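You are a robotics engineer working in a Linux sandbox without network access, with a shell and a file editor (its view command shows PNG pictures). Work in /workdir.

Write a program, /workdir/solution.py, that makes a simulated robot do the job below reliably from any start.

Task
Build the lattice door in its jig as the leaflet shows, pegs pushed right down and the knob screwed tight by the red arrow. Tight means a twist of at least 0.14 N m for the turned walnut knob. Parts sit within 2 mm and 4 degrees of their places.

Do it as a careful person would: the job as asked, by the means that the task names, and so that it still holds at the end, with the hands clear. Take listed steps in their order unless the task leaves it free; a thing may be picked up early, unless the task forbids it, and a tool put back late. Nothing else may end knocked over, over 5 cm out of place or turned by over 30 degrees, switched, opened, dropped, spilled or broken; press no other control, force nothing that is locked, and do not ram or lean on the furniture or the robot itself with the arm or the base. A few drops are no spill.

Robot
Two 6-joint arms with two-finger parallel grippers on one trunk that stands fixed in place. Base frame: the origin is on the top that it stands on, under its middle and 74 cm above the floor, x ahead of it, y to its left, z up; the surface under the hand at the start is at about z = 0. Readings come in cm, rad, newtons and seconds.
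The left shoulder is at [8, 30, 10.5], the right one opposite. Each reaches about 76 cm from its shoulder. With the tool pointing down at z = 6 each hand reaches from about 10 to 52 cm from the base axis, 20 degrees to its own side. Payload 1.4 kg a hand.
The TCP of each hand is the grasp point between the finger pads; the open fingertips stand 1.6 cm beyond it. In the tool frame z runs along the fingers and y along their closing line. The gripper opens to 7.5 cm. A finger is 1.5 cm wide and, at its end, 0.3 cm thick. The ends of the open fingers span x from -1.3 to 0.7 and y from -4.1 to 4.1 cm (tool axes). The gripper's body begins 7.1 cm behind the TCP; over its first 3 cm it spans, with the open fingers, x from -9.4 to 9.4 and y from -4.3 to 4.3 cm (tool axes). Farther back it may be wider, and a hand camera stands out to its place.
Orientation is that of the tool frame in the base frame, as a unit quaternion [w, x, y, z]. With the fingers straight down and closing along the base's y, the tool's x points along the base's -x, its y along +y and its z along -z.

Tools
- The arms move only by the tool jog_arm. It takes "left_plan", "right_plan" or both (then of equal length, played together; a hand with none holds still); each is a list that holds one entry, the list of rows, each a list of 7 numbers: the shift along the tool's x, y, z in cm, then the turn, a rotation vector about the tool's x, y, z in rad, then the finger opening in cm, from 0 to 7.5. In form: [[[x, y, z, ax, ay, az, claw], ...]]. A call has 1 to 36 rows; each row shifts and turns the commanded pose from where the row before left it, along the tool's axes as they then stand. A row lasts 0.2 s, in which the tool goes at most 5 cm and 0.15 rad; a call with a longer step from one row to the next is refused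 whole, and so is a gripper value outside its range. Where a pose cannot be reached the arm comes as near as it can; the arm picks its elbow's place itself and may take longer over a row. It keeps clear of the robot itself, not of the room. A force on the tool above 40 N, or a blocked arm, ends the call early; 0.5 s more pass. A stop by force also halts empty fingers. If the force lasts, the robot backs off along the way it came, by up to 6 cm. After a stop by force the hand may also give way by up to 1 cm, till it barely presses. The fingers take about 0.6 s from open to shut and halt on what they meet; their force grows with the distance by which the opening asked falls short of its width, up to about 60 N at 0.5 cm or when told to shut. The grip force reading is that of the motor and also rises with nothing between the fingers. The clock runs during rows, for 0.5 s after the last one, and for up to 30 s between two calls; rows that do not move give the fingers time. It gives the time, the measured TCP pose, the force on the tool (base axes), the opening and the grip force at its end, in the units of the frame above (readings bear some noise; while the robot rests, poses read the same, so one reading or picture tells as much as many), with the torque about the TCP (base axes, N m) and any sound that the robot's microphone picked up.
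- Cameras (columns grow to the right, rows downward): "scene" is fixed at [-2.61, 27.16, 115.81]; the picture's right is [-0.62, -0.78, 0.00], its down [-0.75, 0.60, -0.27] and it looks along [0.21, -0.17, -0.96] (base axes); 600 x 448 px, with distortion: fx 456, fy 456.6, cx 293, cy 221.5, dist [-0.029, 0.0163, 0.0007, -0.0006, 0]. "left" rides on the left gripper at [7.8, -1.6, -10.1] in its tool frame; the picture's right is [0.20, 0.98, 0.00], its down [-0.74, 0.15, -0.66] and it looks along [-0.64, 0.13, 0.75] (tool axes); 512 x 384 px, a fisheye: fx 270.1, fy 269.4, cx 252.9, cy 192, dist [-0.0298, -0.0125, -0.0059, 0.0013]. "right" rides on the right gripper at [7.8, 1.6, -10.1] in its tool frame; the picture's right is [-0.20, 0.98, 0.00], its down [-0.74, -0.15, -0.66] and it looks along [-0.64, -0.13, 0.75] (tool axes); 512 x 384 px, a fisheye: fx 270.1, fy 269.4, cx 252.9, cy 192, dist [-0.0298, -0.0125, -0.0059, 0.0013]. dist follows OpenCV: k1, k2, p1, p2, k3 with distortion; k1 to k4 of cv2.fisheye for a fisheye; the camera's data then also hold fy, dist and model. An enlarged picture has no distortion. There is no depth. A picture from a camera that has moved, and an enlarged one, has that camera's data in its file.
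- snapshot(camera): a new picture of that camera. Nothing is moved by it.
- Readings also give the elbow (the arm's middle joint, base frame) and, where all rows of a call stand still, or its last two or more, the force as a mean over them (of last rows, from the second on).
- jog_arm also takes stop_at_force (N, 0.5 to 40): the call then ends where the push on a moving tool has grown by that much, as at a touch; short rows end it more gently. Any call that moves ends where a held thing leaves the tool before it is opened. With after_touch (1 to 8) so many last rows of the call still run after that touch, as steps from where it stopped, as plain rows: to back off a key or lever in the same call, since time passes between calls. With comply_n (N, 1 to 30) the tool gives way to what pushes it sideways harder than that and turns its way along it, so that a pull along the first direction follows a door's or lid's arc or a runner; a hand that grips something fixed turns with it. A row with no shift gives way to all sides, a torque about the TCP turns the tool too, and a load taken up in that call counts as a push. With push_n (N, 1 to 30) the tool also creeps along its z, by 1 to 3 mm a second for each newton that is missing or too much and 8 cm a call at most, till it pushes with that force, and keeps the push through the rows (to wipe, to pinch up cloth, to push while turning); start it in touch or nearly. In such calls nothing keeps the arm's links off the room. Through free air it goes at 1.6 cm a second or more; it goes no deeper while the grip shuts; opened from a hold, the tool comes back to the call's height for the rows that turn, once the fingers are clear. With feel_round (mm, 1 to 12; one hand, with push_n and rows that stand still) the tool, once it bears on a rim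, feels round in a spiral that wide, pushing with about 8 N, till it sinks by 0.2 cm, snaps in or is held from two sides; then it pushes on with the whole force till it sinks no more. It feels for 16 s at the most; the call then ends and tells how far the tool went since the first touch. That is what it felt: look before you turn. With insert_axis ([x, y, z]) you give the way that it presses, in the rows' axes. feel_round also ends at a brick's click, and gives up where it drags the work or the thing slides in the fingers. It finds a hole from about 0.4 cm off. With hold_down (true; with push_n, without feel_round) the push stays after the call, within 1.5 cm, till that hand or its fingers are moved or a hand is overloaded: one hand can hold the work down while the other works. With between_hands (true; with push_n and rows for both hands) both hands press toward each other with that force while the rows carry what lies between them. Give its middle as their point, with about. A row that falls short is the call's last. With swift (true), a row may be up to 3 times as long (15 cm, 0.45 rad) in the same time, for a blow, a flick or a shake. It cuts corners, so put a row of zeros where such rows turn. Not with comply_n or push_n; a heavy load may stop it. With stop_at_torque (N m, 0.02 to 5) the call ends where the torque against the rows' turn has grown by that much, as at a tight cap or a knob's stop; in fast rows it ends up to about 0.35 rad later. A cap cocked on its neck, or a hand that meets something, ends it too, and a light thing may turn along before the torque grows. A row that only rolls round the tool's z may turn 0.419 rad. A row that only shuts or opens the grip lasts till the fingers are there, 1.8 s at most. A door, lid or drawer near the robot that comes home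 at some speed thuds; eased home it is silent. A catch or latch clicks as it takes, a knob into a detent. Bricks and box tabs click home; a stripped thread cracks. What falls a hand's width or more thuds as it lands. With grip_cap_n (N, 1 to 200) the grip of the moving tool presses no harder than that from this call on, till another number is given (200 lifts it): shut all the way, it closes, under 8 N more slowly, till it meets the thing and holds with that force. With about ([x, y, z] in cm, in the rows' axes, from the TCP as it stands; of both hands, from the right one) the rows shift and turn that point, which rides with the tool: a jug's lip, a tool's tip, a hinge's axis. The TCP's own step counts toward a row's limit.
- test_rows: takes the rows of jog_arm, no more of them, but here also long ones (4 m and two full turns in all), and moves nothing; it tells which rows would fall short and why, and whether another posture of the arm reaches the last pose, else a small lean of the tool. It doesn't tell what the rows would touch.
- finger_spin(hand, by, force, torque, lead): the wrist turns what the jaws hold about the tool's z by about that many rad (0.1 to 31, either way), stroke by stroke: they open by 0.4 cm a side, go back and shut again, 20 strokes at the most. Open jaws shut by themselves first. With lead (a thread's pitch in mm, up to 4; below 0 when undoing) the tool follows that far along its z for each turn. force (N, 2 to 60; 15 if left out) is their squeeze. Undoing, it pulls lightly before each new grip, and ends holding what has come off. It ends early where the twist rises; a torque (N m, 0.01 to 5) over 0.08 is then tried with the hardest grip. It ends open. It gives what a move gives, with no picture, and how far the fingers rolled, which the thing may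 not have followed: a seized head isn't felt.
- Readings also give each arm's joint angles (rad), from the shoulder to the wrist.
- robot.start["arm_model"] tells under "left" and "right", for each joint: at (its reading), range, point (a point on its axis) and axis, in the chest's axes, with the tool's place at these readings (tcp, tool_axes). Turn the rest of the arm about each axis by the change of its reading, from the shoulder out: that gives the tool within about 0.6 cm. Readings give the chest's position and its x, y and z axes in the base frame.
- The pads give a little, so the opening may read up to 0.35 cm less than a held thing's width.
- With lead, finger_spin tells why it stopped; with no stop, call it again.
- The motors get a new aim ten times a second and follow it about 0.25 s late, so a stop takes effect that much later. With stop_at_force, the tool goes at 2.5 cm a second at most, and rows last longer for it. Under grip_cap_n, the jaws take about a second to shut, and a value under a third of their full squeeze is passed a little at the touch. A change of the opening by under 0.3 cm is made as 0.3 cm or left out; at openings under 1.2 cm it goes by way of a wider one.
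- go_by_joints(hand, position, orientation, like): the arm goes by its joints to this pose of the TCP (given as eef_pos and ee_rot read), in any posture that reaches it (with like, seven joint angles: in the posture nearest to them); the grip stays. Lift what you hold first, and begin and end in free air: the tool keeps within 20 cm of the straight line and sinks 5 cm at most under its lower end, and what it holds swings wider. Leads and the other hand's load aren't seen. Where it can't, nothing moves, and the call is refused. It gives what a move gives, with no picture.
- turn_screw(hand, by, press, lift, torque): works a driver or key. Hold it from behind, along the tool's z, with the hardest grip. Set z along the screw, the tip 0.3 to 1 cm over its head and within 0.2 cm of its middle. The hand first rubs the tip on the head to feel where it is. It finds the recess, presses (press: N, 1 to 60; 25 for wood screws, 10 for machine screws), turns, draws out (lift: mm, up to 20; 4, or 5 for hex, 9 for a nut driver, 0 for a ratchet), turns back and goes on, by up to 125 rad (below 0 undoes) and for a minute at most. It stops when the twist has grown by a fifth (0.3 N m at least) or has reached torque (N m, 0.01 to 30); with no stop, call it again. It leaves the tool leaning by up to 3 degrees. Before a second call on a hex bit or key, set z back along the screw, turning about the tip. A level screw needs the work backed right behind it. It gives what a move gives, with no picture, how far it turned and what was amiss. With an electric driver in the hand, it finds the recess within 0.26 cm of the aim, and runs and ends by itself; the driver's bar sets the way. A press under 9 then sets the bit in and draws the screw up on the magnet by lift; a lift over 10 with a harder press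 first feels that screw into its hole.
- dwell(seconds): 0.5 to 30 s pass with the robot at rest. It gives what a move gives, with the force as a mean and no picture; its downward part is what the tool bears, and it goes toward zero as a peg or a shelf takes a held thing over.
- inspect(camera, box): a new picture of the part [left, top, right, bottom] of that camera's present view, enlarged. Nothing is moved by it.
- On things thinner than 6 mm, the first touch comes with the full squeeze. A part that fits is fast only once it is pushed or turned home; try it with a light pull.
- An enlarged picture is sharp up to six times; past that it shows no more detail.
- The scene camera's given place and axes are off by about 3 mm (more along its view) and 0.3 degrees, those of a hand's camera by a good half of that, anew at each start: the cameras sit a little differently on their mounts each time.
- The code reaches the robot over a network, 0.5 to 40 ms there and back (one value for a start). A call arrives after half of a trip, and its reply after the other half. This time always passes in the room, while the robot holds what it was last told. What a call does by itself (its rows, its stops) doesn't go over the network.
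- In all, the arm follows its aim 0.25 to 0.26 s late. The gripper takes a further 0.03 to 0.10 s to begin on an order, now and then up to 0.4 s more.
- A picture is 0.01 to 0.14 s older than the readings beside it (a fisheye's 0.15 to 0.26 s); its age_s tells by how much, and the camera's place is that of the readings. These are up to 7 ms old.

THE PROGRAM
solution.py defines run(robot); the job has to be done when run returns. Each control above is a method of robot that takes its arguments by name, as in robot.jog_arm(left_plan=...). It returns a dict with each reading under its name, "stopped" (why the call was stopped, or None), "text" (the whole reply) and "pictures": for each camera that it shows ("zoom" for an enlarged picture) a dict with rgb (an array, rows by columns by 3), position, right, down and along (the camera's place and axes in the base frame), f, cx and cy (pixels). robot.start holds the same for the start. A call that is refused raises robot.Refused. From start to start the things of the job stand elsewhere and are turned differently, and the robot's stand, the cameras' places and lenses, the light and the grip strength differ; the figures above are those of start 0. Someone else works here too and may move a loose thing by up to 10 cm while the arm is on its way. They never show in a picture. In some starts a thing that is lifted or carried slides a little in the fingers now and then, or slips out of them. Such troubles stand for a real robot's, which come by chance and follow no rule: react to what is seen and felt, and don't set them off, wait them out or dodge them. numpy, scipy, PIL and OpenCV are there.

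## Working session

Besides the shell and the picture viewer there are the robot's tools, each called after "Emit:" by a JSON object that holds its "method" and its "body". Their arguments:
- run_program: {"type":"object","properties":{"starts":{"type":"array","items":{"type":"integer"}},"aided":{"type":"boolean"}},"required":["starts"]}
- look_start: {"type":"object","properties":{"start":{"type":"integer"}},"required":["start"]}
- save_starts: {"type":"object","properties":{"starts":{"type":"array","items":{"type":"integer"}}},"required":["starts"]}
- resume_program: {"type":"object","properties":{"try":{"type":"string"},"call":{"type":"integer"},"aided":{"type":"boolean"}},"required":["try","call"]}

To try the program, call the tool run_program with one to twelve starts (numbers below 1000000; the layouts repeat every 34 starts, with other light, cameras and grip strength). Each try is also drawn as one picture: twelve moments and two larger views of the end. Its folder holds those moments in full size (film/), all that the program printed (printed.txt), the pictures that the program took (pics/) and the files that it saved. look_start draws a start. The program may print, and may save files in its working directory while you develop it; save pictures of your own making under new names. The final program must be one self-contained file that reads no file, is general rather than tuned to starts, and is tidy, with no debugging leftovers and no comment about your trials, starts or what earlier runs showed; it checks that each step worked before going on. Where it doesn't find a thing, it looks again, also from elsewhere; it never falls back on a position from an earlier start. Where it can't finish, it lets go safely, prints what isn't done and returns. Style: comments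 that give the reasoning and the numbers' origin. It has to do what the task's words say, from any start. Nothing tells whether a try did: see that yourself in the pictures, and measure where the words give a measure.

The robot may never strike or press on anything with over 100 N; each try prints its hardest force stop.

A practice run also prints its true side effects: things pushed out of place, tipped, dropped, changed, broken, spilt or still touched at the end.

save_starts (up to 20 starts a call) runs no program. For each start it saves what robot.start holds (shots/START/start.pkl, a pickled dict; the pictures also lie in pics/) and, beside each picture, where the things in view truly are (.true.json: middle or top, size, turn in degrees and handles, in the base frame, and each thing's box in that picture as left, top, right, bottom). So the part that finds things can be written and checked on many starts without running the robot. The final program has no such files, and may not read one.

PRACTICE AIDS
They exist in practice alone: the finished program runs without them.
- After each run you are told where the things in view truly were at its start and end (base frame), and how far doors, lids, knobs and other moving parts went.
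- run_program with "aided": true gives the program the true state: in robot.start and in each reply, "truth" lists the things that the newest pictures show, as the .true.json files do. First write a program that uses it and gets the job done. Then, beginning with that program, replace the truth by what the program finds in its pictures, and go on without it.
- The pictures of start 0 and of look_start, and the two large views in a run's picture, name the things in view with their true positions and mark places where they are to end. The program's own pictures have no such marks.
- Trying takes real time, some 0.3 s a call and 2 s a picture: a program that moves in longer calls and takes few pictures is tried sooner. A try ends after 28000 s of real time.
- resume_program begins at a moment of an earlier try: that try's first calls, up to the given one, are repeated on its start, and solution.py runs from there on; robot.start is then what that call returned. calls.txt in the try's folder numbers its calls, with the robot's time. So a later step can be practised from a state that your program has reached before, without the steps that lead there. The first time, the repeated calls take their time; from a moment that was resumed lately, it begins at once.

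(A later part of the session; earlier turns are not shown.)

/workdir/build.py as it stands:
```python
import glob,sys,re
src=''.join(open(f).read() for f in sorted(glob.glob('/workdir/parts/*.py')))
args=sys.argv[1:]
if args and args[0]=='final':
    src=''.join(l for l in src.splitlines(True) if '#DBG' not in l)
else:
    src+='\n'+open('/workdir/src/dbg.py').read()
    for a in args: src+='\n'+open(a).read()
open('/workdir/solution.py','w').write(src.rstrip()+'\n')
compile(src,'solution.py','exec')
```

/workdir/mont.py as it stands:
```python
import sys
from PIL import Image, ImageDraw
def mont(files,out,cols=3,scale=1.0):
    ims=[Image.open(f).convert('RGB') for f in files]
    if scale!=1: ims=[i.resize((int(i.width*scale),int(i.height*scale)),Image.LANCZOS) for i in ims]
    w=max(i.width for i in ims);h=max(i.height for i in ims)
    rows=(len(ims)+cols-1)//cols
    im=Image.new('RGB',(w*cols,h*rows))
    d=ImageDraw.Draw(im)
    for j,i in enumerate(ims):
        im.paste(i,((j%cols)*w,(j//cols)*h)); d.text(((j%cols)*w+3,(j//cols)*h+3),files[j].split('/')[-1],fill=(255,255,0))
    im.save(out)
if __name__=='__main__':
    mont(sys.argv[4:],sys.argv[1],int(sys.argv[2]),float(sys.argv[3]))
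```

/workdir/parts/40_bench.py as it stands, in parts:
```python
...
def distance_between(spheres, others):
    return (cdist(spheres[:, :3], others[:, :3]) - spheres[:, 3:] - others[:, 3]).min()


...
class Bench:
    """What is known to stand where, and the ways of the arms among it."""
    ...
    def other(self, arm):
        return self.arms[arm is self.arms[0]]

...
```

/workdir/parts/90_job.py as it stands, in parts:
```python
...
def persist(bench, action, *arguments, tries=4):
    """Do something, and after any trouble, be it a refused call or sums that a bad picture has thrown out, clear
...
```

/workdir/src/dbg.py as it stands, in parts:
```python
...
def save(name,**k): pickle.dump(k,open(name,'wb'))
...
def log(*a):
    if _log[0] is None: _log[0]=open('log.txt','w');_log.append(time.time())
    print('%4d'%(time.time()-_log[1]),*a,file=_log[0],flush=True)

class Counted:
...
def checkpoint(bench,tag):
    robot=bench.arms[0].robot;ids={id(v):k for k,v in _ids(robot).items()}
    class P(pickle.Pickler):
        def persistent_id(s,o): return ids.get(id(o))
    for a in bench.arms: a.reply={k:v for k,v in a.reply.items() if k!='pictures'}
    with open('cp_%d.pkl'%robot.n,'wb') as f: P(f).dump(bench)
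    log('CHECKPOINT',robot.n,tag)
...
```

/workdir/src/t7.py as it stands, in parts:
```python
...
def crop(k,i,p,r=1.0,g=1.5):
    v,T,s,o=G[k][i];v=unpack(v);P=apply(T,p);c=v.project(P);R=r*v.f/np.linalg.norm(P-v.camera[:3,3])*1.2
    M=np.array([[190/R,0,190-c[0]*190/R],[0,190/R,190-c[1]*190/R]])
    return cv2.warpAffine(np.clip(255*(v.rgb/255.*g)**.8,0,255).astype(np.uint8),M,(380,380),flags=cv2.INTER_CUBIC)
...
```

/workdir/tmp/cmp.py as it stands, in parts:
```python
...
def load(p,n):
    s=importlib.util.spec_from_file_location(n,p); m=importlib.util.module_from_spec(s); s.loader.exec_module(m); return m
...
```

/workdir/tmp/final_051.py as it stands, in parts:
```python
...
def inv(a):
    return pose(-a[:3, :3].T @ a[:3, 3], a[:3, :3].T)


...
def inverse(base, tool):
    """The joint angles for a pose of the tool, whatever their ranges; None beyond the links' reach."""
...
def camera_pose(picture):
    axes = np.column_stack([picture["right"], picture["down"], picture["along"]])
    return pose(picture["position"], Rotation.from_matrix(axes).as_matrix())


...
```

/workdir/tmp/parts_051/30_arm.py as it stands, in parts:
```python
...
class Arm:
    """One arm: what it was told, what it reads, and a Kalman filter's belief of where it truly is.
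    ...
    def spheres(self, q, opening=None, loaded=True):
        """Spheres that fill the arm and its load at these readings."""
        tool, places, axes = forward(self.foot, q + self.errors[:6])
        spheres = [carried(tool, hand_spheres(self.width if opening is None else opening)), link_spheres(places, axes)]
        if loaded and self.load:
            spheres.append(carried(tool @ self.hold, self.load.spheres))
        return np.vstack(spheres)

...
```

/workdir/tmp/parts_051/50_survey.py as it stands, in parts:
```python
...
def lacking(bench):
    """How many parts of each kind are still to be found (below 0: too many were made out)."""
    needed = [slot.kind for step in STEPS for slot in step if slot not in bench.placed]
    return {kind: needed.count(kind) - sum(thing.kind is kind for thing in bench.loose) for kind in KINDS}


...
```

View /workdir/tmp/m.png

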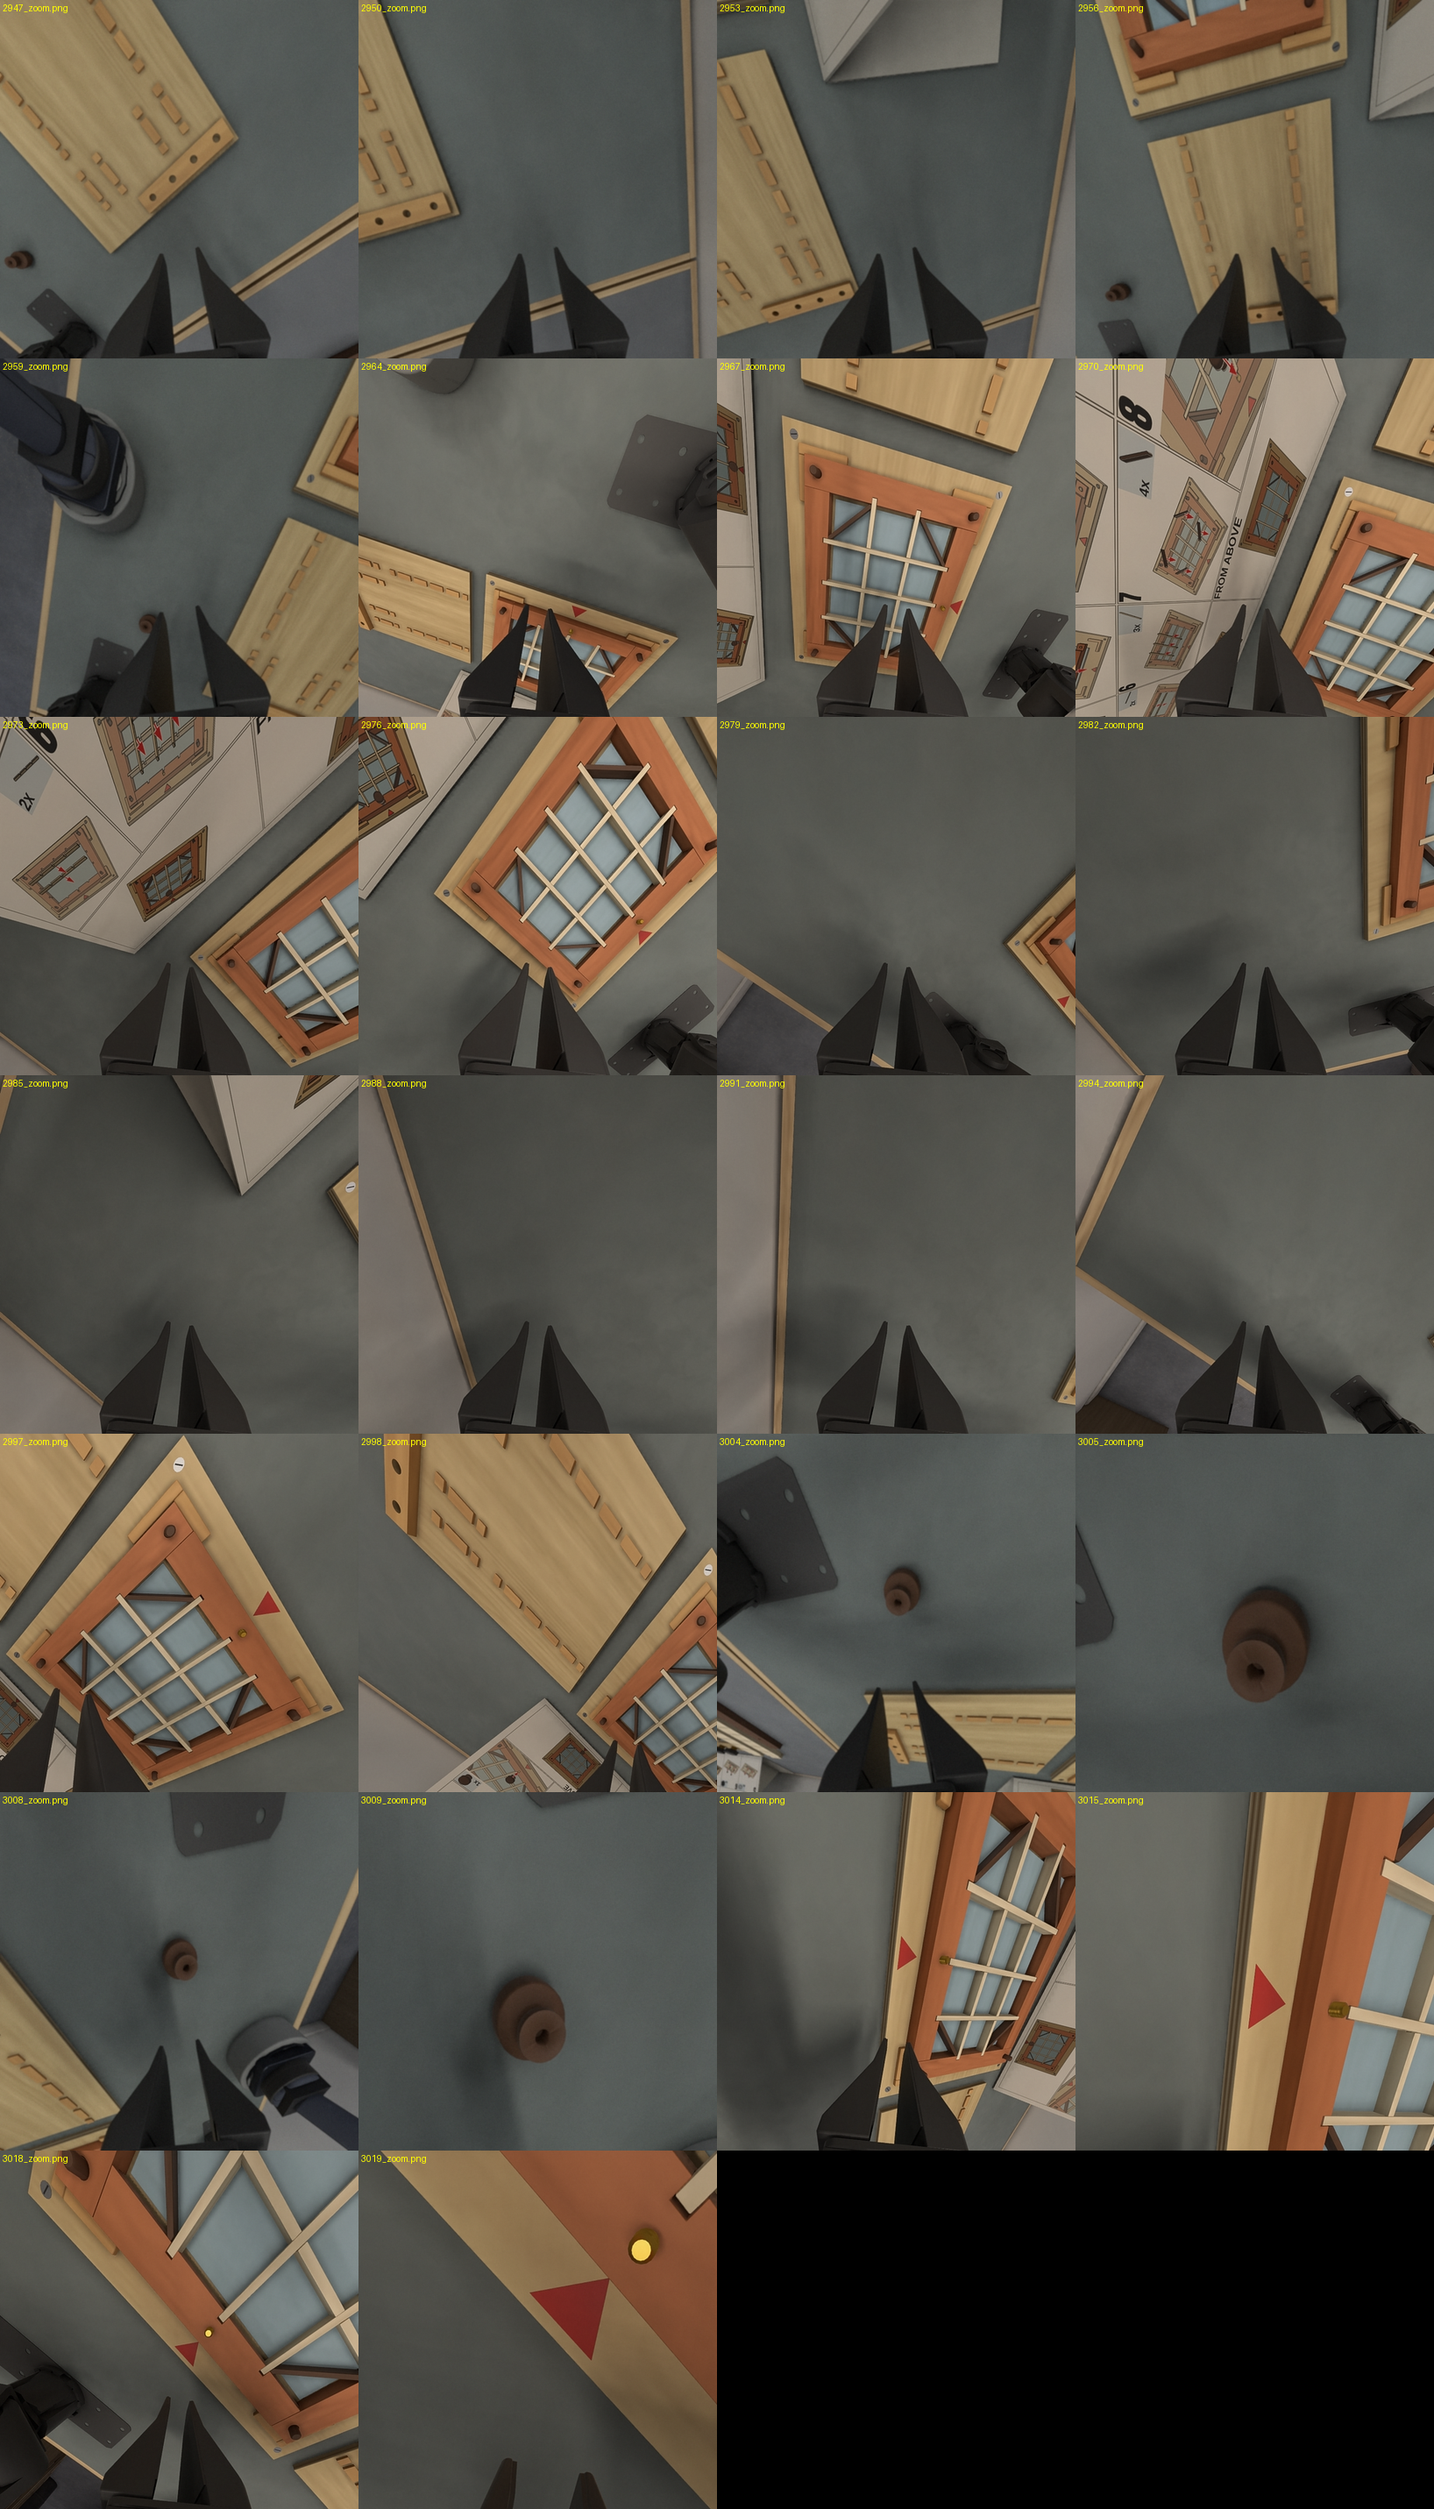

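```bash
cd /workdir; python3 - <<'E'
import json,glob,os,numpy as np
from PIL import Image,ImageDraw
def crops(R,pt,t0,t1,n):
    calls=[l.split() for l in open(R+'/calls.txt') if 'inspect' in l or 'snapshot' in l]
    pics=sorted((p for p in glob.glob(R+'/pics/*.png') if not os.path.basename(p).startswith('000')),key=lambda p:int(os.path.basename(p).split('_')[0]))
    out=[]
    for c,p in zip(calls,pics):
        if not t0<=float(c[1])<=t1: continue
        j=json.load(open(p[:-4]+'.json')); j=j.get('camera',j) if isinstance(j.get('camera'),dict) else j
        d=np.array(pt)-j['position']; z=d@j['along']; f=j.get('f',j.get('fx'))
        if z<5: continue
        u,v=j['cx']+f*(d@j['right'])/z,j['cy']+f*(d@j['down'])/z
        im=Image.open(p); r=f*8/z
        if 20<u<im.width-20 and 20<v<im.height*0.72:
            t=im.convert('RGB').crop((int(u-r),int(v-r),int(u+r),int(v+r))).resize((150,150)); ImageDraw.Draw(t).text((2,2),c[1],fill='yellow'); out.append(t)
    return out[:n]
o=crops('runs/052_start85',(15,-16,1),0,900,24)
im=Image.new('RGB',(150*8,150*3))
for k,t in enumerate(o): im.paste(t,(150*(k%8),150*(k//8)))
im.save('tmp/m.png'); print(len(o))
E
grep -h "CARRY knob" runs/04[25]_start*/log.txt | cut -c1-100 | awk '{print $7}' | sort | uniq -c; sed -n '2868,2882p' runs/052_start85/calls.txt; awk '$2>1640 && $2<1700' runs/052_start85/calls.txt | awk '{print $1,$2,$4}' | tr '\n' ';' | cut -c1-2200
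```

```text
24
     47 +z
      1 -x
2868 1775.8 s test_rows
2869 1781.7 s jog_arm
2870 1781.7 s inspect
2871 1781.8 s inspect
2872 1782.1 s test_rows
2873 1783.6 s jog_arm
2874 1783.6 s inspect
2875 1783.7 s inspect
2876 1785.1 s dwell
2877 1786.1 s dwell
2878 1786.7 s test_rows
2879 1789.6 s jog_arm
2880 1789.7 s test_rows
2881 1794.2 s jog_arm
2882 1794.2 s inspect
2748 1641.7 jog_arm;2749 1643.6 jog_arm;2750 1645.3 jog_arm;2751 1648.7 jog_arm;2752 1650.4 jog_arm;2753 1650.4 inspect;2754 1650.4 inspect;2755 1650.5 inspect;2756 1650.5 inspect;2757 1653.0 jog_arm;2758 1653.9 jog_arm;2759 1655.6 jog_arm;2760 1655.9 test_rows;2761 1659.8 jog_arm;2762 1659.9 test_rows;2763 1663.0 jog_arm;2764 1663.0 inspect;2765 1663.0 inspect;2766 1663.3 test_rows;2767 1666.2 jog_arm;2768 1666.2 inspect;2769 1666.2 inspect;2770 1666.2 inspect;2771 1666.2 inspect;2772 1667.2 test_rows;2773 1667.2 test_rows;2774 1667.3 test_rows;2775 1674.2 jog_arm;2776 1674.3 test_rows;2777 1678.0 jog_arm;2778 1678.0 inspect;2779 1678.1 test_rows;2780 1680.6 jog_arm;2781 1680.7 inspect;2782 1680.7 test_rows;2783 1682.8 jog_arm;2784 1682.8 inspect;2785 1682.9 test_rows;2786 1684.8 jog_arm;2787 1684.8 inspect;2788 1684.9 test_rows;2789 1690.8 jog_arm;2790 1690.8 inspect;2791 1690.9 test_rows;2792 1694.4 jog_arm;2793 1694.5 test_rows;2794 1697.6 jog_arm;2795 1697.6 inspect;2796 1697.7 test_rows;
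```

View /workdir/tmp/m.png

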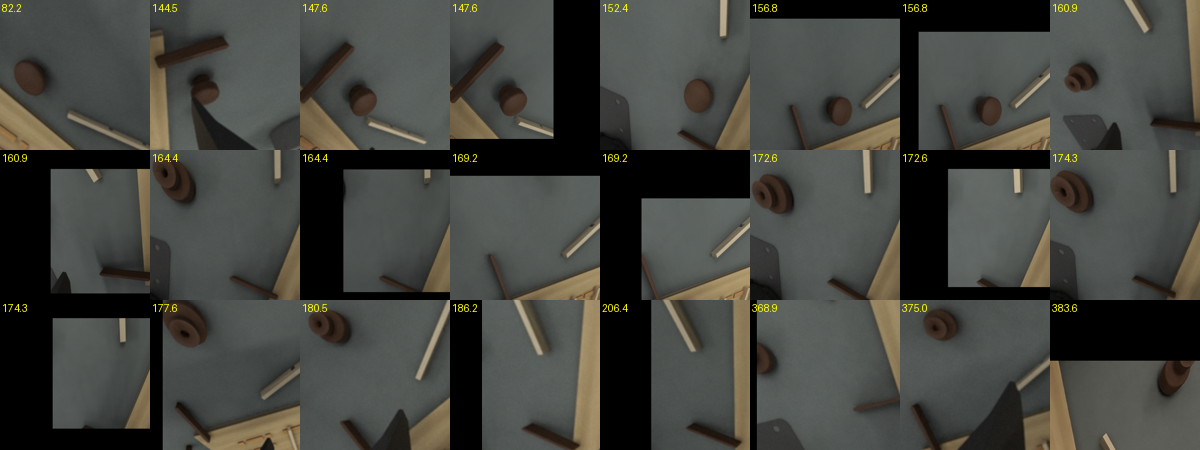

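```bash
cd /workdir; cat > src/x80.py <<'E'
_swing=Arm.swing
def swing(self,postures,opening=None):
    fine=np.vstack([np.linspace(a,b,25) for a,b in zip(postures,postures[1:])])
    S=[self.spheres(q) for q in fine]
    lows=np.array([(s[:,2]-s[:,3]).min() for s in S]);k=lows.argmin();s=S[k];j=(s[:,2]-s[:,3]).argmin()
    dk=min(distance_between(s,np.array([[18.1,-15.55,1.3,1.4]])) for s in S)
    t0=self.reply['time_s']
    _swing(self,postures,opening)
    log('SWING',self.name,'t %.1f-%.1f'%(t0,self.reply['time_s']),'ends %.1f %.1f low %.1f'%(lows[0],lows[-1],lows[k]),s[j],j,'n',len(postures),'knob %.1f'%dk, np.round(postures[0],2), np.round(postures[-1],2))
Arm.swing=swing
def run(robot):
    robot = Counted(robot,0,900)
    bench = Bench(robot)
    first = persist(bench, find_jig, tries=2)
    for arm in (first, bench.other(first)):
        persist(bench, set_up, arm)
    persist(bench, survey)
    log("LACK", {k.name: v for k, v in lacking(bench).items()})
    checkpoint(bench, "x")
E
python3 build.py src/x80.py; awk '$2>140 && $2<166' runs/052_start85/calls.txt | tr '\n' ';'
```

```text
110 144.5 s jog_arm;111 144.5 s inspect;112 144.5 s inspect;113 145.6 s test_rows;114 147.5 s jog_arm;115 147.6 s inspect;116 147.6 s inspect;117 147.8 s test_rows;118 152.4 s jog_arm;119 152.4 s inspect;120 152.4 s inspect;121 153.5 s test_rows;122 156.8 s jog_arm;123 156.8 s inspect;124 156.8 s inspect;125 157.0 s test_rows;126 160.9 s jog_arm;127 160.9 s inspect;128 160.9 s inspect;129 162.3 s test_rows;130 164.4 s jog_arm;131 164.4 s inspect;132 164.4 s inspect;
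```

Emit:
{"method": "run_program", "body": {"starts": [85]}}

```text
start 85: the program ran to its end; ended at 359 s after 330 calls; force stops 0; side effects: none; picture: runs/053_start85/film.png
truly, at the start (base frame, cm): studded cherry stile middle [26.7, 40.7, 1.2], turned -1.0 degrees; cherry door rail middle [35.5, 54.1, 0.8], turned -178.0 degrees; plain cherry stile middle [32.4, 48.5, 0.8], turned 2.0 degrees; cherry door rail middle [21.9, 71.1, 0.8], turned 80.0 degrees; long lattice bar middle [33.5, 2.5, 1.5], turned 0.0 degrees; long lattice bar middle [33.5, -0.5, 1.5], turned 0.0 degrees; short lattice bar middle [33.5, -3.5, 1.5], turned 0.0 degrees; short lattice bar middle [15.8, -4.4, 0.6], turned 114.0 degrees; short lattice bar middle [33.5, -9.5, 1.5], turned 0.0 degrees; pointed walnut brace middle [20.0, -21.1, 1.1], turned 179.0 degrees; walnut peg middle [24.8, -25.6, 1.4], turned 72.0 degrees; pointed walnut brace middle [55.0, -20.7, 0.6], turned 109.0 degrees; walnut peg middle [41.5, -28.1, 1.4], turned 154.0 degrees; pointed walnut brace middle [43.8, -5.1, 1.5], turned 106.0 degrees; walnut peg middle [39.1, -21.5, 2.3], turned -90.0 degrees; pointed walnut brace middle [55.6, -5.1, 0.6], turned -38.0 degrees
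truly, at the end (base frame, cm): studded cherry stile middle [26.7, 40.7, 1.2], turned -1.0 degrees; cherry door rail middle [35.5, 54.1, 0.8], turned -178.0 degrees; plain cherry stile middle [32.4, 48.5, 0.8], turned 2.0 degrees; cherry door rail middle [21.9, 71.1, 0.8], turned 80.0 degrees; long lattice bar middle [33.5, 2.5, 1.5], turned 0.0 degrees; long lattice bar middle [33.5, -0.5, 1.5], turned 0.0 degrees; short lattice bar middle [33.5, -3.5, 1.5], turned 0.0 degrees; short lattice bar middle [15.8, -4.4, 0.6], turned 114.0 degrees; short lattice bar middle [33.5, -9.5, 1.5], turned 0.0 degrees; pointed walnut brace middle [20.0, -21.1, 1.1], turned 179.0 degrees; walnut peg middle [24.8, -25.6, 1.4], turned 72.0 degrees; pointed walnut brace middle [55.0, -20.7, 0.6], turned 109.0 degrees; walnut peg middle [41.5, -28.1, 1.4], turned 154.0 degrees; pointed walnut brace middle [43.8, -5.1, 1.5], turned 106.0 degrees; pointed walnut brace middle [55.6, -5.1, 0.6], turned -38.0 degrees; turned walnut knob middle [18.4, -16.0, 1.4], turned -21.0 degrees
```

```bash
cd /workdir; grep -E "SWING| id " runs/053_start85/log.txt | awk '/ id /{print substr($0,1,110); next} $9<5.5{print}' | cut -c1-200 | head -50;  grep -c SWING runs/053_start85/log.txt
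```

```text
  56 id [ 23.247 -25.401   0.6  ] 2 [('peg', '+z', 302, (164, 159, 0.3, 0.0)), ('peg', '+z', 287, (150, 157, 0
  61 id [ 19.273 -20.677   0.712] 2 [('brace', '+z', 1152, (581, 632, 0.3, 0.1)), ('brace', '+z', 1142, (627, 
  68 id [ 17.59  -16.122   0.6  ] 2 [('knob', '+z', 566, (326, 279, 0.3, 0.1)), ('knob', '+z', 561, (280, 322,
  73 id [ 21.705 -15.137   1.456] 3 [] []
  77 id [32.878 -9.469  1.5  ] 2 [('short', '+z', 770, (524, 269, 0.2, 0.1)), ('short', '-z', 715, (520, 217, 
  82 id [33.145 -3.239  1.5  ] 2 [('short', '+z', 816, (555, 272, 0.1, 0.2)), ('short', '+z', 782, (263, 530, 
  87 id [33.025 -0.241  1.5  ] 2 [('long ', '+z', 866, (581, 289, 0.1, 0.2)), ('long ', '+z', 865, (579, 291, 
  91 id [43.362 -5.691  1.5  ] 2 [('brace', '+z', 557, (300, 261, 0.1, 0.2)), ('brace', '+z', 510, (252, 266, 
  97 id [ 44.032 -14.751   1.071] 2 [('peg', '+z', 309, (185, 129, 0.2, 0.1)), ('peg', '+z', 302, (127, 186, 0
 102 id [ 38.148 -21.644   2.52 ] 2 [('peg', '+z', 192, (107, 85, 0.1, 0.0)), ('peg', '+z', 189, (89, 108, 0.2
 105 id [ 39.931 -28.563   0.6  ] 2 [('peg', '+z', 232, (89, 143, 0.1, 0.1)), ('peg', '+z', 211, (132, 80, 0.1
 108 id [ 53.758 -21.697   0.6  ] 2 [('brace', '+z', 863, (466, 401, 0.1, 0.5)), ('brace', '+z', 857, (396, 47
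 113 id [55.081 -6.023  0.6  ] 2 [('brace', '+z', 677, (453, 248, 0.2, 0.5)), ('brace', '+z', 644, (251, 461, 
 117 id [15.632 -3.58   0.6  ] 2 [('short', '+z', 1487, (1032, 521, 0.3, 0.1)), ('short', '+z', 1477, (520, 10
 122 id [24.046  4.352  0.989] 2 [('short', '+z', 349, (252, 128, 0.4, 0.2)), ('short', '-z', 246, (183, 143, 
 126 id [30.64   2.634  1.5  ] 2 [('long ', '+z', 785, (350, 448, 0.2, 0.1)), ('long ', '+z', 571, (526, 237, 
 129 id [33.296  2.589  1.5  ] 2 [('long ', '+z', 870, (324, 562, 0.2, 0.1)), ('long ', '+z', 737, (418, 326, 
 134 id [33.823  7.147  1.8  ] 3 [] []
 139 id [27.513 25.822  1.995] 3 [] []
 144 id [27.929 41.06   0.6  ] 2 [('studd', '+z', 2118, (1248, 1146, 0.4, 0.1)), ('studd', '+z', 2110, (1148, 
 149 id [33.038 48.725  0.6  ] 2 [('plain', '+z', 1985, (976, 1154, 0.3, 0.2)), ('plain', '+z', 1976, (1145, 9
 157 id [36.482 54.351  0.6  ] 2 [('rail', '+z', 1798, (1178, 853, 0.4, 0.0)), ('rail', '+z', 1797, (849, 1177
 163 id [39.436 41.488  0.6  ] 3 [] []
 168 id [15.11  41.867  0.6  ] 3 [] []
 177 id [23.218 71.605  0.6  ] 2 [('rail', '+z', 2149, (1103, 1075, 0.1, 0.4)), ('rail', '+z', 2138, (1064, 11
92
```

```bash
cd /workdir; grep -E "SWING" runs/053_start85/log.txt | awk '$10<6 || ($5+0>135 && $5+0<175)' | cut -c1-210 | head -30; for f in 122 126 130; do ls runs/052_start85/pics | grep -E "^0?$((f))_|^0?$((f+1))_" ; done | tr '\n' ' '
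```

```text
   8 SWING left t 11.6-22.6 ends 16.2 5.5 low 5.5 [24.883 22.469  5.685  0.157] 45 n 3 knob 25.7 [ 0.24 -0.22  1.94  1.3   0.38 -1.88] [-1.   -0.55  2.56  0.82 -0.39  1.73]
  10 SWING left t 22.6-26.5 ends 5.5 7.7 low 5.5 [24.912 22.657  5.668  0.157] 45 n 2 knob 25.8 [-1.   -0.55  2.56  0.82 -0.39  1.73] [-0.47  0.41  1.51  1.37 -0.11  0.57]
  11 SWING left t 26.5-30.3 ends 7.7 4.8 low 4.3 [25.057 12.821  4.502  0.157] 47 n 2 knob 19.2 [-0.47  0.41  1.51  1.37 -0.11  0.57] [-1.2   0.11  2.07  1.3  -0.87 -1.56]
  13 SWING left t 30.3-35.6 ends 4.7 6.6 low 4.7 [25.36  11.953  4.829  0.157] 47 n 3 knob 19.2 [-1.2   0.11  2.07  1.3  -0.87 -1.56] [ 0.41 -0.7   2.48  1.01  0.68  1.72]
  15 SWING left t 40.6-43.3 ends 5.9 13.9 low 5.9 [29.049 25.363  6.093  0.157] 2 n 2 knob 32.0 [-0.29 -0.39  2.32  0.73 -0.11 -0.73] [ 0.8  -0.5   2.05  1.4   0.    0.  ]
  54 SWING right t 140.1-145.8 ends 6.5 7.5 low 6.4 [ 29.306 -26.525   6.579   0.157] 47 n 2 knob 7.9 [ 0.03 -0.01  1.99  1.26 -0.49 -1.05] [ 0.21 -0.27  2.19  1.38  0.38  1.81]
  57 SWING right t 145.8-152.5 ends 7.5 7.7 low 7.1 [ 24.142 -23.768   7.287   0.157] 2 n 2 knob 6.8 [ 0.21 -0.27  2.19  1.38  0.38  1.81] [ 0.21 -0.19  2.11  1.23 -0.49 -0.85]
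  59 SWING right t 152.5-157.3 ends 7.7 5.3 low 5.3 [ 23.823 -18.589   5.498   0.157] 2 n 2 knob 5.3 [ 0.21 -0.19  2.11  1.23 -0.49 -0.85] [ 0.28 -0.01  2.06  1.4   0.05  1.35]
  62 SWING right t 157.3-161.6 ends 5.3 6.1 low 5.3 [ 23.823 -18.589   5.498   0.157] 2 n 2 knob 5.6 [ 0.28 -0.01  2.06  1.4   0.05  1.35] [ 0.3  -0.33  2.28  1.   -0.21  0.32]
  64 SWING right t 161.6-164.9 ends 6.0 5.8 low 5.8 [ 24.138 -18.907   5.953   0.157] 0 n 2 knob 5.8 [ 0.3  -0.33  2.28  1.   -0.21  0.32] [0.29 0.   2.04 1.43 0.04 1.36]
  69 SWING right t 164.9-171.1 ends 5.8 10.8 low 5.8 [ 24.138 -18.907   5.953   0.157] 0 n 2 knob 6.1 [0.29 0.   2.04 1.43 0.04 1.36] [ 0.65 -0.32  2.11  1.1   0.21  0.64]
  71 SWING right t 171.1-175.3 ends 10.8 6.0 low 6.0 [ 26.564 -23.016   6.184   0.157] 0 n 2 knob 7.7 [ 0.65 -0.32  2.11  1.1   0.21  0.64] [-0.19  0.07  2.1   1.42 -0.34  1.29]
  74 SWING right t 177.7-180.1 ends 8.4 5.6 low 5.6 [ 34.794 -20.923   5.745   0.157] 45 n 2 knob 9.2 [ 0.04 -0.04  2.03  1.33 -0.2   1.1 ] [-0.03  0.5   1.56  1.27 -0.64  0.58]
  75 SWING right t 180.1-182.7 ends 5.6 10.3 low 5.6 [ 34.815 -20.974   5.751   0.157] 45 n 2 knob 13.3 [-0.03  0.5   1.56  1.27 -0.64  0.58] [ 0.47  0.33  1.48  1.42 -0.01  1.55]
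  78 SWING right t 182.7-186.6 ends 10.3 5.7 low 5.7 [ 35.174 -14.642   5.852   0.157] 45 n 2 knob 13.6 [ 0.47  0.33  1.48  1.42 -0.01  1.55] [ 0.14  0.48  1.58  1.15 -0.65  0.78]
  80 SWING right t 186.6-188.9 ends 5.7 10.2 low 5.7 [ 35.175 -14.642   5.893   0.157] 45 n 2 knob 15.3 [ 0.14  0.48  1.58  1.15 -0.65  0.78] [ 0.48  0.47  1.35  1.43 -0.22  1.55]
  83 SWING left t 137.2-197.0 ends 13.8 11.6 low 11.6 [30.777  2.948 11.777  0.157] 0 n 2 knob 22.5 [ 0.8  -0.5   2.05  1.4   0.    0.  ] [-0.63  0.44  1.29  1.36  0.19 -1.67]
  88 SWING right t 193.2-206.6 ends 14.6 5.9 low 5.9 [ 39.49  -13.581   6.067   0.157] 47 n 2 knob 14.8 [ 0.   -0.5   2.05  1.4   0.    0.  ] [ 0.26  0.2   1.88  0.65 -0.15  1.36]
  90 SWING right t 206.6-209.0 ends 5.9 7.5 low 5.9 [ 39.467 -13.589   6.062   0.157] 47 n 2 knob 18.0 [ 0.26  0.2   1.88  0.65 -0.15  1.36] [ 0.24  0.51  1.39  1.28 -0.22  1.84]
 102 SWING right t 230.2-233.4 ends 9.1 4.4 low 4.4 [ 32.95  -26.062   4.557   0.157] 0 n 2 knob 10.1 [ 0.18  0.13  1.76  1.23 -0.48 -1.82] [ 0.17 -0.23  2.37  0.61 -0.21 -1.87]
 103 SWING right t 233.4-235.5 ends 4.4 6.5 low 4.4 [ 32.966 -26.055   4.568   0.157] 0 n 2 knob 10.1 [ 0.17 -0.23  2.37  0.61 -0.21 -1.87] [ 0.29  0.28  1.71  1.23 -0.03 -1.78]
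 109 SWING right t 241.2-244.0 ends 6.1 7.9 low 5.9 [ 47.369 -15.361   6.06    0.157] 0 n 2 knob 17.9 [ 0.43  0.53  1.42  0.99  0.14 -1.69] [ 0.41  0.6   1.24  0.88 -0.44 -1.45]
 119 SWING left t 203.6-265.5 ends 13.9 5.3 low 5.3 [29.218  3.151  5.438  0.157] 45 n 2 knob 17.5 [ 0.8  -0.5   2.05  1.4   0.    0.  ] [-0.76  0.38  1.59  1.39  0.06 -1.79]
 121 SWING left t 265.5-269.6 ends 5.3 5.2 low 5.2 [31.179  8.691  5.348  0.157] 2 n 2 knob 17.5 [-0.76  0.38  1.59  1.39  0.06 -1.79] [-0.56  0.19  1.84  0.86  0.48 -0.03]
 123 SWING left t 269.6-274.2 ends 5.2 10.3 low 5.2 [31.18   8.681  5.371  0.157] 2 n 2 knob 19.4 [-0.56  0.19  1.84  0.86  0.48 -0.03] [-0.74  0.32  1.48  1.31 -0.01 -1.78]
 125 SWING left t 274.2-276.6 ends 10.3 5.4 low 5.4 [32.459 14.016  5.577  0.157] 0 n 2 knob 21.7 [-0.74  0.32  1.48  1.31 -0.01 -1.78] [-0.19  0.25  1.91  0.89  0.62 -0.83]
 127 SWING left t 276.6-279.7 ends 5.4 11.7 low 5.4 [32.457 14.014  5.597  0.157] 0 n 2 knob 23.0 [-0.19  0.25  1.91  0.89  0.62 -0.83] [-0.7   0.42  1.29  1.41 -0.   -1.74]
 159 SWING left t 323.3-331.1 ends 11.6 4.4 low 4.4 [44.307 36.273  4.527  0.157] 47 n 2 knob 44.7 [ 0.51  0.37  1.34  1.21 -0.42 -0.54] [ 0.02  0.6   1.32  1.2  -0.51  0.03]
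 161 SWING left t 331.1-335.1 ends 4.4 7.7 low 4.4 [44.307 36.273  4.527  0.157] 47 n 2 knob 44.7 [ 0.02  0.6   1.32  1.2  -0.51  0.03] [0.33 0.34 1.54 1.38 0.37 1.94]
 166 SWING left t 341.0-345.1 ends 8.0 4.5 low 4.5 [20.593 47.488  4.646  0.157] 45 n 2 knob 41.8 [ 1.03 -0.59  2.34  1.15  0.33  1.  ] [ 0.85  0.17  1.93  1.38 -0.37 -0.77]
126_zoom.json 126_zoom.png 127_zoom.json 127_zoom.png 130_zoom.json 130_zoom.png 131_zoom.json 131_zoom.png 
```

```bash
cd /workdir; python3 - <<'E'
import json,glob,os,numpy as np
for R in ('runs/052_start85','runs/053_start85'):
    calls=[l.split() for l in open(R+'/calls.txt') if 'inspect' in l or 'snapshot' in l]
    pics=sorted((p for p in glob.glob(R+'/pics/*.png') if not os.path.basename(p).startswith('000')),key=lambda p:int(os.path.basename(p).split('_')[0]))
    print(R,len(calls),len(pics))
    last=None
    for c,p in zip(calls,pics):
        if 143<float(c[1])<176:
            j=json.load(open(p[:-4]+'.json'))
            if j['position']!=last: print('  ',c[:2],os.path.basename(p),np.round(j['position'],1))
            last=j['position']
E
python3 mont.py tmp/m.png 4 0.6 runs/052_start85/pics/{122,126,127,131}_zoom.png runs/053_start85/pics/{122,126,127,131}_zoom.png 2>&1 | tail -1; ls runs/052_start85/pics | grep -E '^1[23][0-9]_.*png' | tr '\n' ' '; ls runs/053_start85/pics | grep -E '^1[23][0-9]_.*png' | tr '\n' ' '
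```

```text
runs/052_start85 1328 1328
   ['111', '144.5'] 130_zoom.png [ 23.7 -34.9  15.3]
   ['112', '144.5'] 131_zoom.png [ 23.7 -34.9  15.3]
   ['115', '147.6'] 135_zoom.png [ 19.2 -31.4  17. ]
   ['116', '147.6'] 136_zoom.png [ 19.2 -31.4  17. ]
   ['119', '152.4'] 139_zoom.png [ 22.6 -12.8  17.3]
   ['120', '152.4'] 140_zoom.png [ 22.6 -12.8  17.3]
   ['123', '156.8'] 144_zoom.png [ 14.7 -24.1  16.6]
   ['127', '160.9'] 148_zoom.png [ 25.8 -10.4  16.3]
   ['131', '164.4'] 153_zoom.png [ 21.7 -17.   19. ]
   ['135', '169.2'] 157_zoom.png [ 15.2 -22.8  16.2]
   ['139', '172.6'] 162_zoom.png [ 23.6 -10.9  17.7]
   ['143', '174.3'] 166_zoom.png [ 20.1 -12.9  18.1]
runs/053_start85 145 145
   ['111', '145.8'] 131_zoom.png [ 25.6 -17.5  15.2]
   ['115', '152.5'] 136_zoom.png [ 19.2 -31.4  16.8]
   ['119', '157.3'] 140_zoom.png [ 22.5 -12.9  17.3]
   ['123', '161.6'] 145_zoom.png [ 13.6 -20.8  17.5]
   ['127', '164.9'] 149_zoom.png [ 22.5 -12.5  17.8]
   ['131', '171.1'] 154_zoom.png [ 13.1 -15.8  18.8]
   ['135', '175.3'] 158_zoom.png [ 29.8 -20.6  20.4]
FileNotFoundError: [Errno 2] No such file or directory: 'runs/052_start85/pics/122_zoom.png'
120_zoom.png 126_zoom.png 127_zoom.png 130_zoom.png 131_zoom.png 135_zoom.png 136_zoom.png 139_zoom.png 120_zoom.png 121_zoom.png 127_zoom.png 128_zoom.png 131_zoom.png 132_zoom.png 136_zoom.png 137_zoom.png 
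```

```bash
cd /workdir; python3 - <<'E'
import json,glob,pickle,numpy as np,importlib.util
s=importlib.util.spec_from_file_location('a','/workdir/tmp/final_051.py'); m=importlib.util.module_from_spec(s); s.loader.exec_module(m)
np.set_printoptions(precision=2,suppress=True)
class R: pass
r=R(); r.start=pickle.load(open('shots/17/start.pkl','rb'))
arm=m.Arm(r,'right'); arm.width=7.5
qs=[]
for n in (135,139,144,148,153):
    j=json.load(open(f'runs/052_start85/pics/{n}_zoom.json'))
    tool=m.camera_pose(j)@m.inv(arm.given_mount); q=m.inverse(arm.base,tool); qs.append(q); print(n,tool[:3,3],q)
knob=np.array([[18.3,-15.8,1.3,1.4]])
for a,b in zip(qs,qs[1:]):
    S=[arm.spheres(q) for q in np.linspace(a,b,40)]
    print('low',min((x[:,2]-x[:,3]).min() for x in S).round(1),'knob',round(min(m.distance_between(x,knob) for x in S),1))
E
python3 mont.py tmp/m.png 4 0.7 runs/052_start85/pics/{139,144,148,153}_zoom.png
```

```text
135 [ 23.45 -21.42  10.11] [ 0.21 -0.18  2.1   1.24 -0.48 -0.85]
139 [ 22.11 -21.63   8.04] [ 0.28 -0.01  2.07  1.4   0.04  1.35]
144 [ 23.44 -20.63   7.84] [ 0.05 -0.28  2.33  0.96 -0.52  0.08]
148 [ 20.64 -18.2    7.4 ] [ 0.36 -0.1   2.18  1.39 -0.11  1.95]
153 [ 21.86 -22.55   7.4 ] [ 0.03 -0.15  2.24  1.24 -0.19  1.09]
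low 5.3 knob 5.9
low 4.4 knob 6.2
low 4.4 knob 5.0
low 4.6 knob 5.0
```

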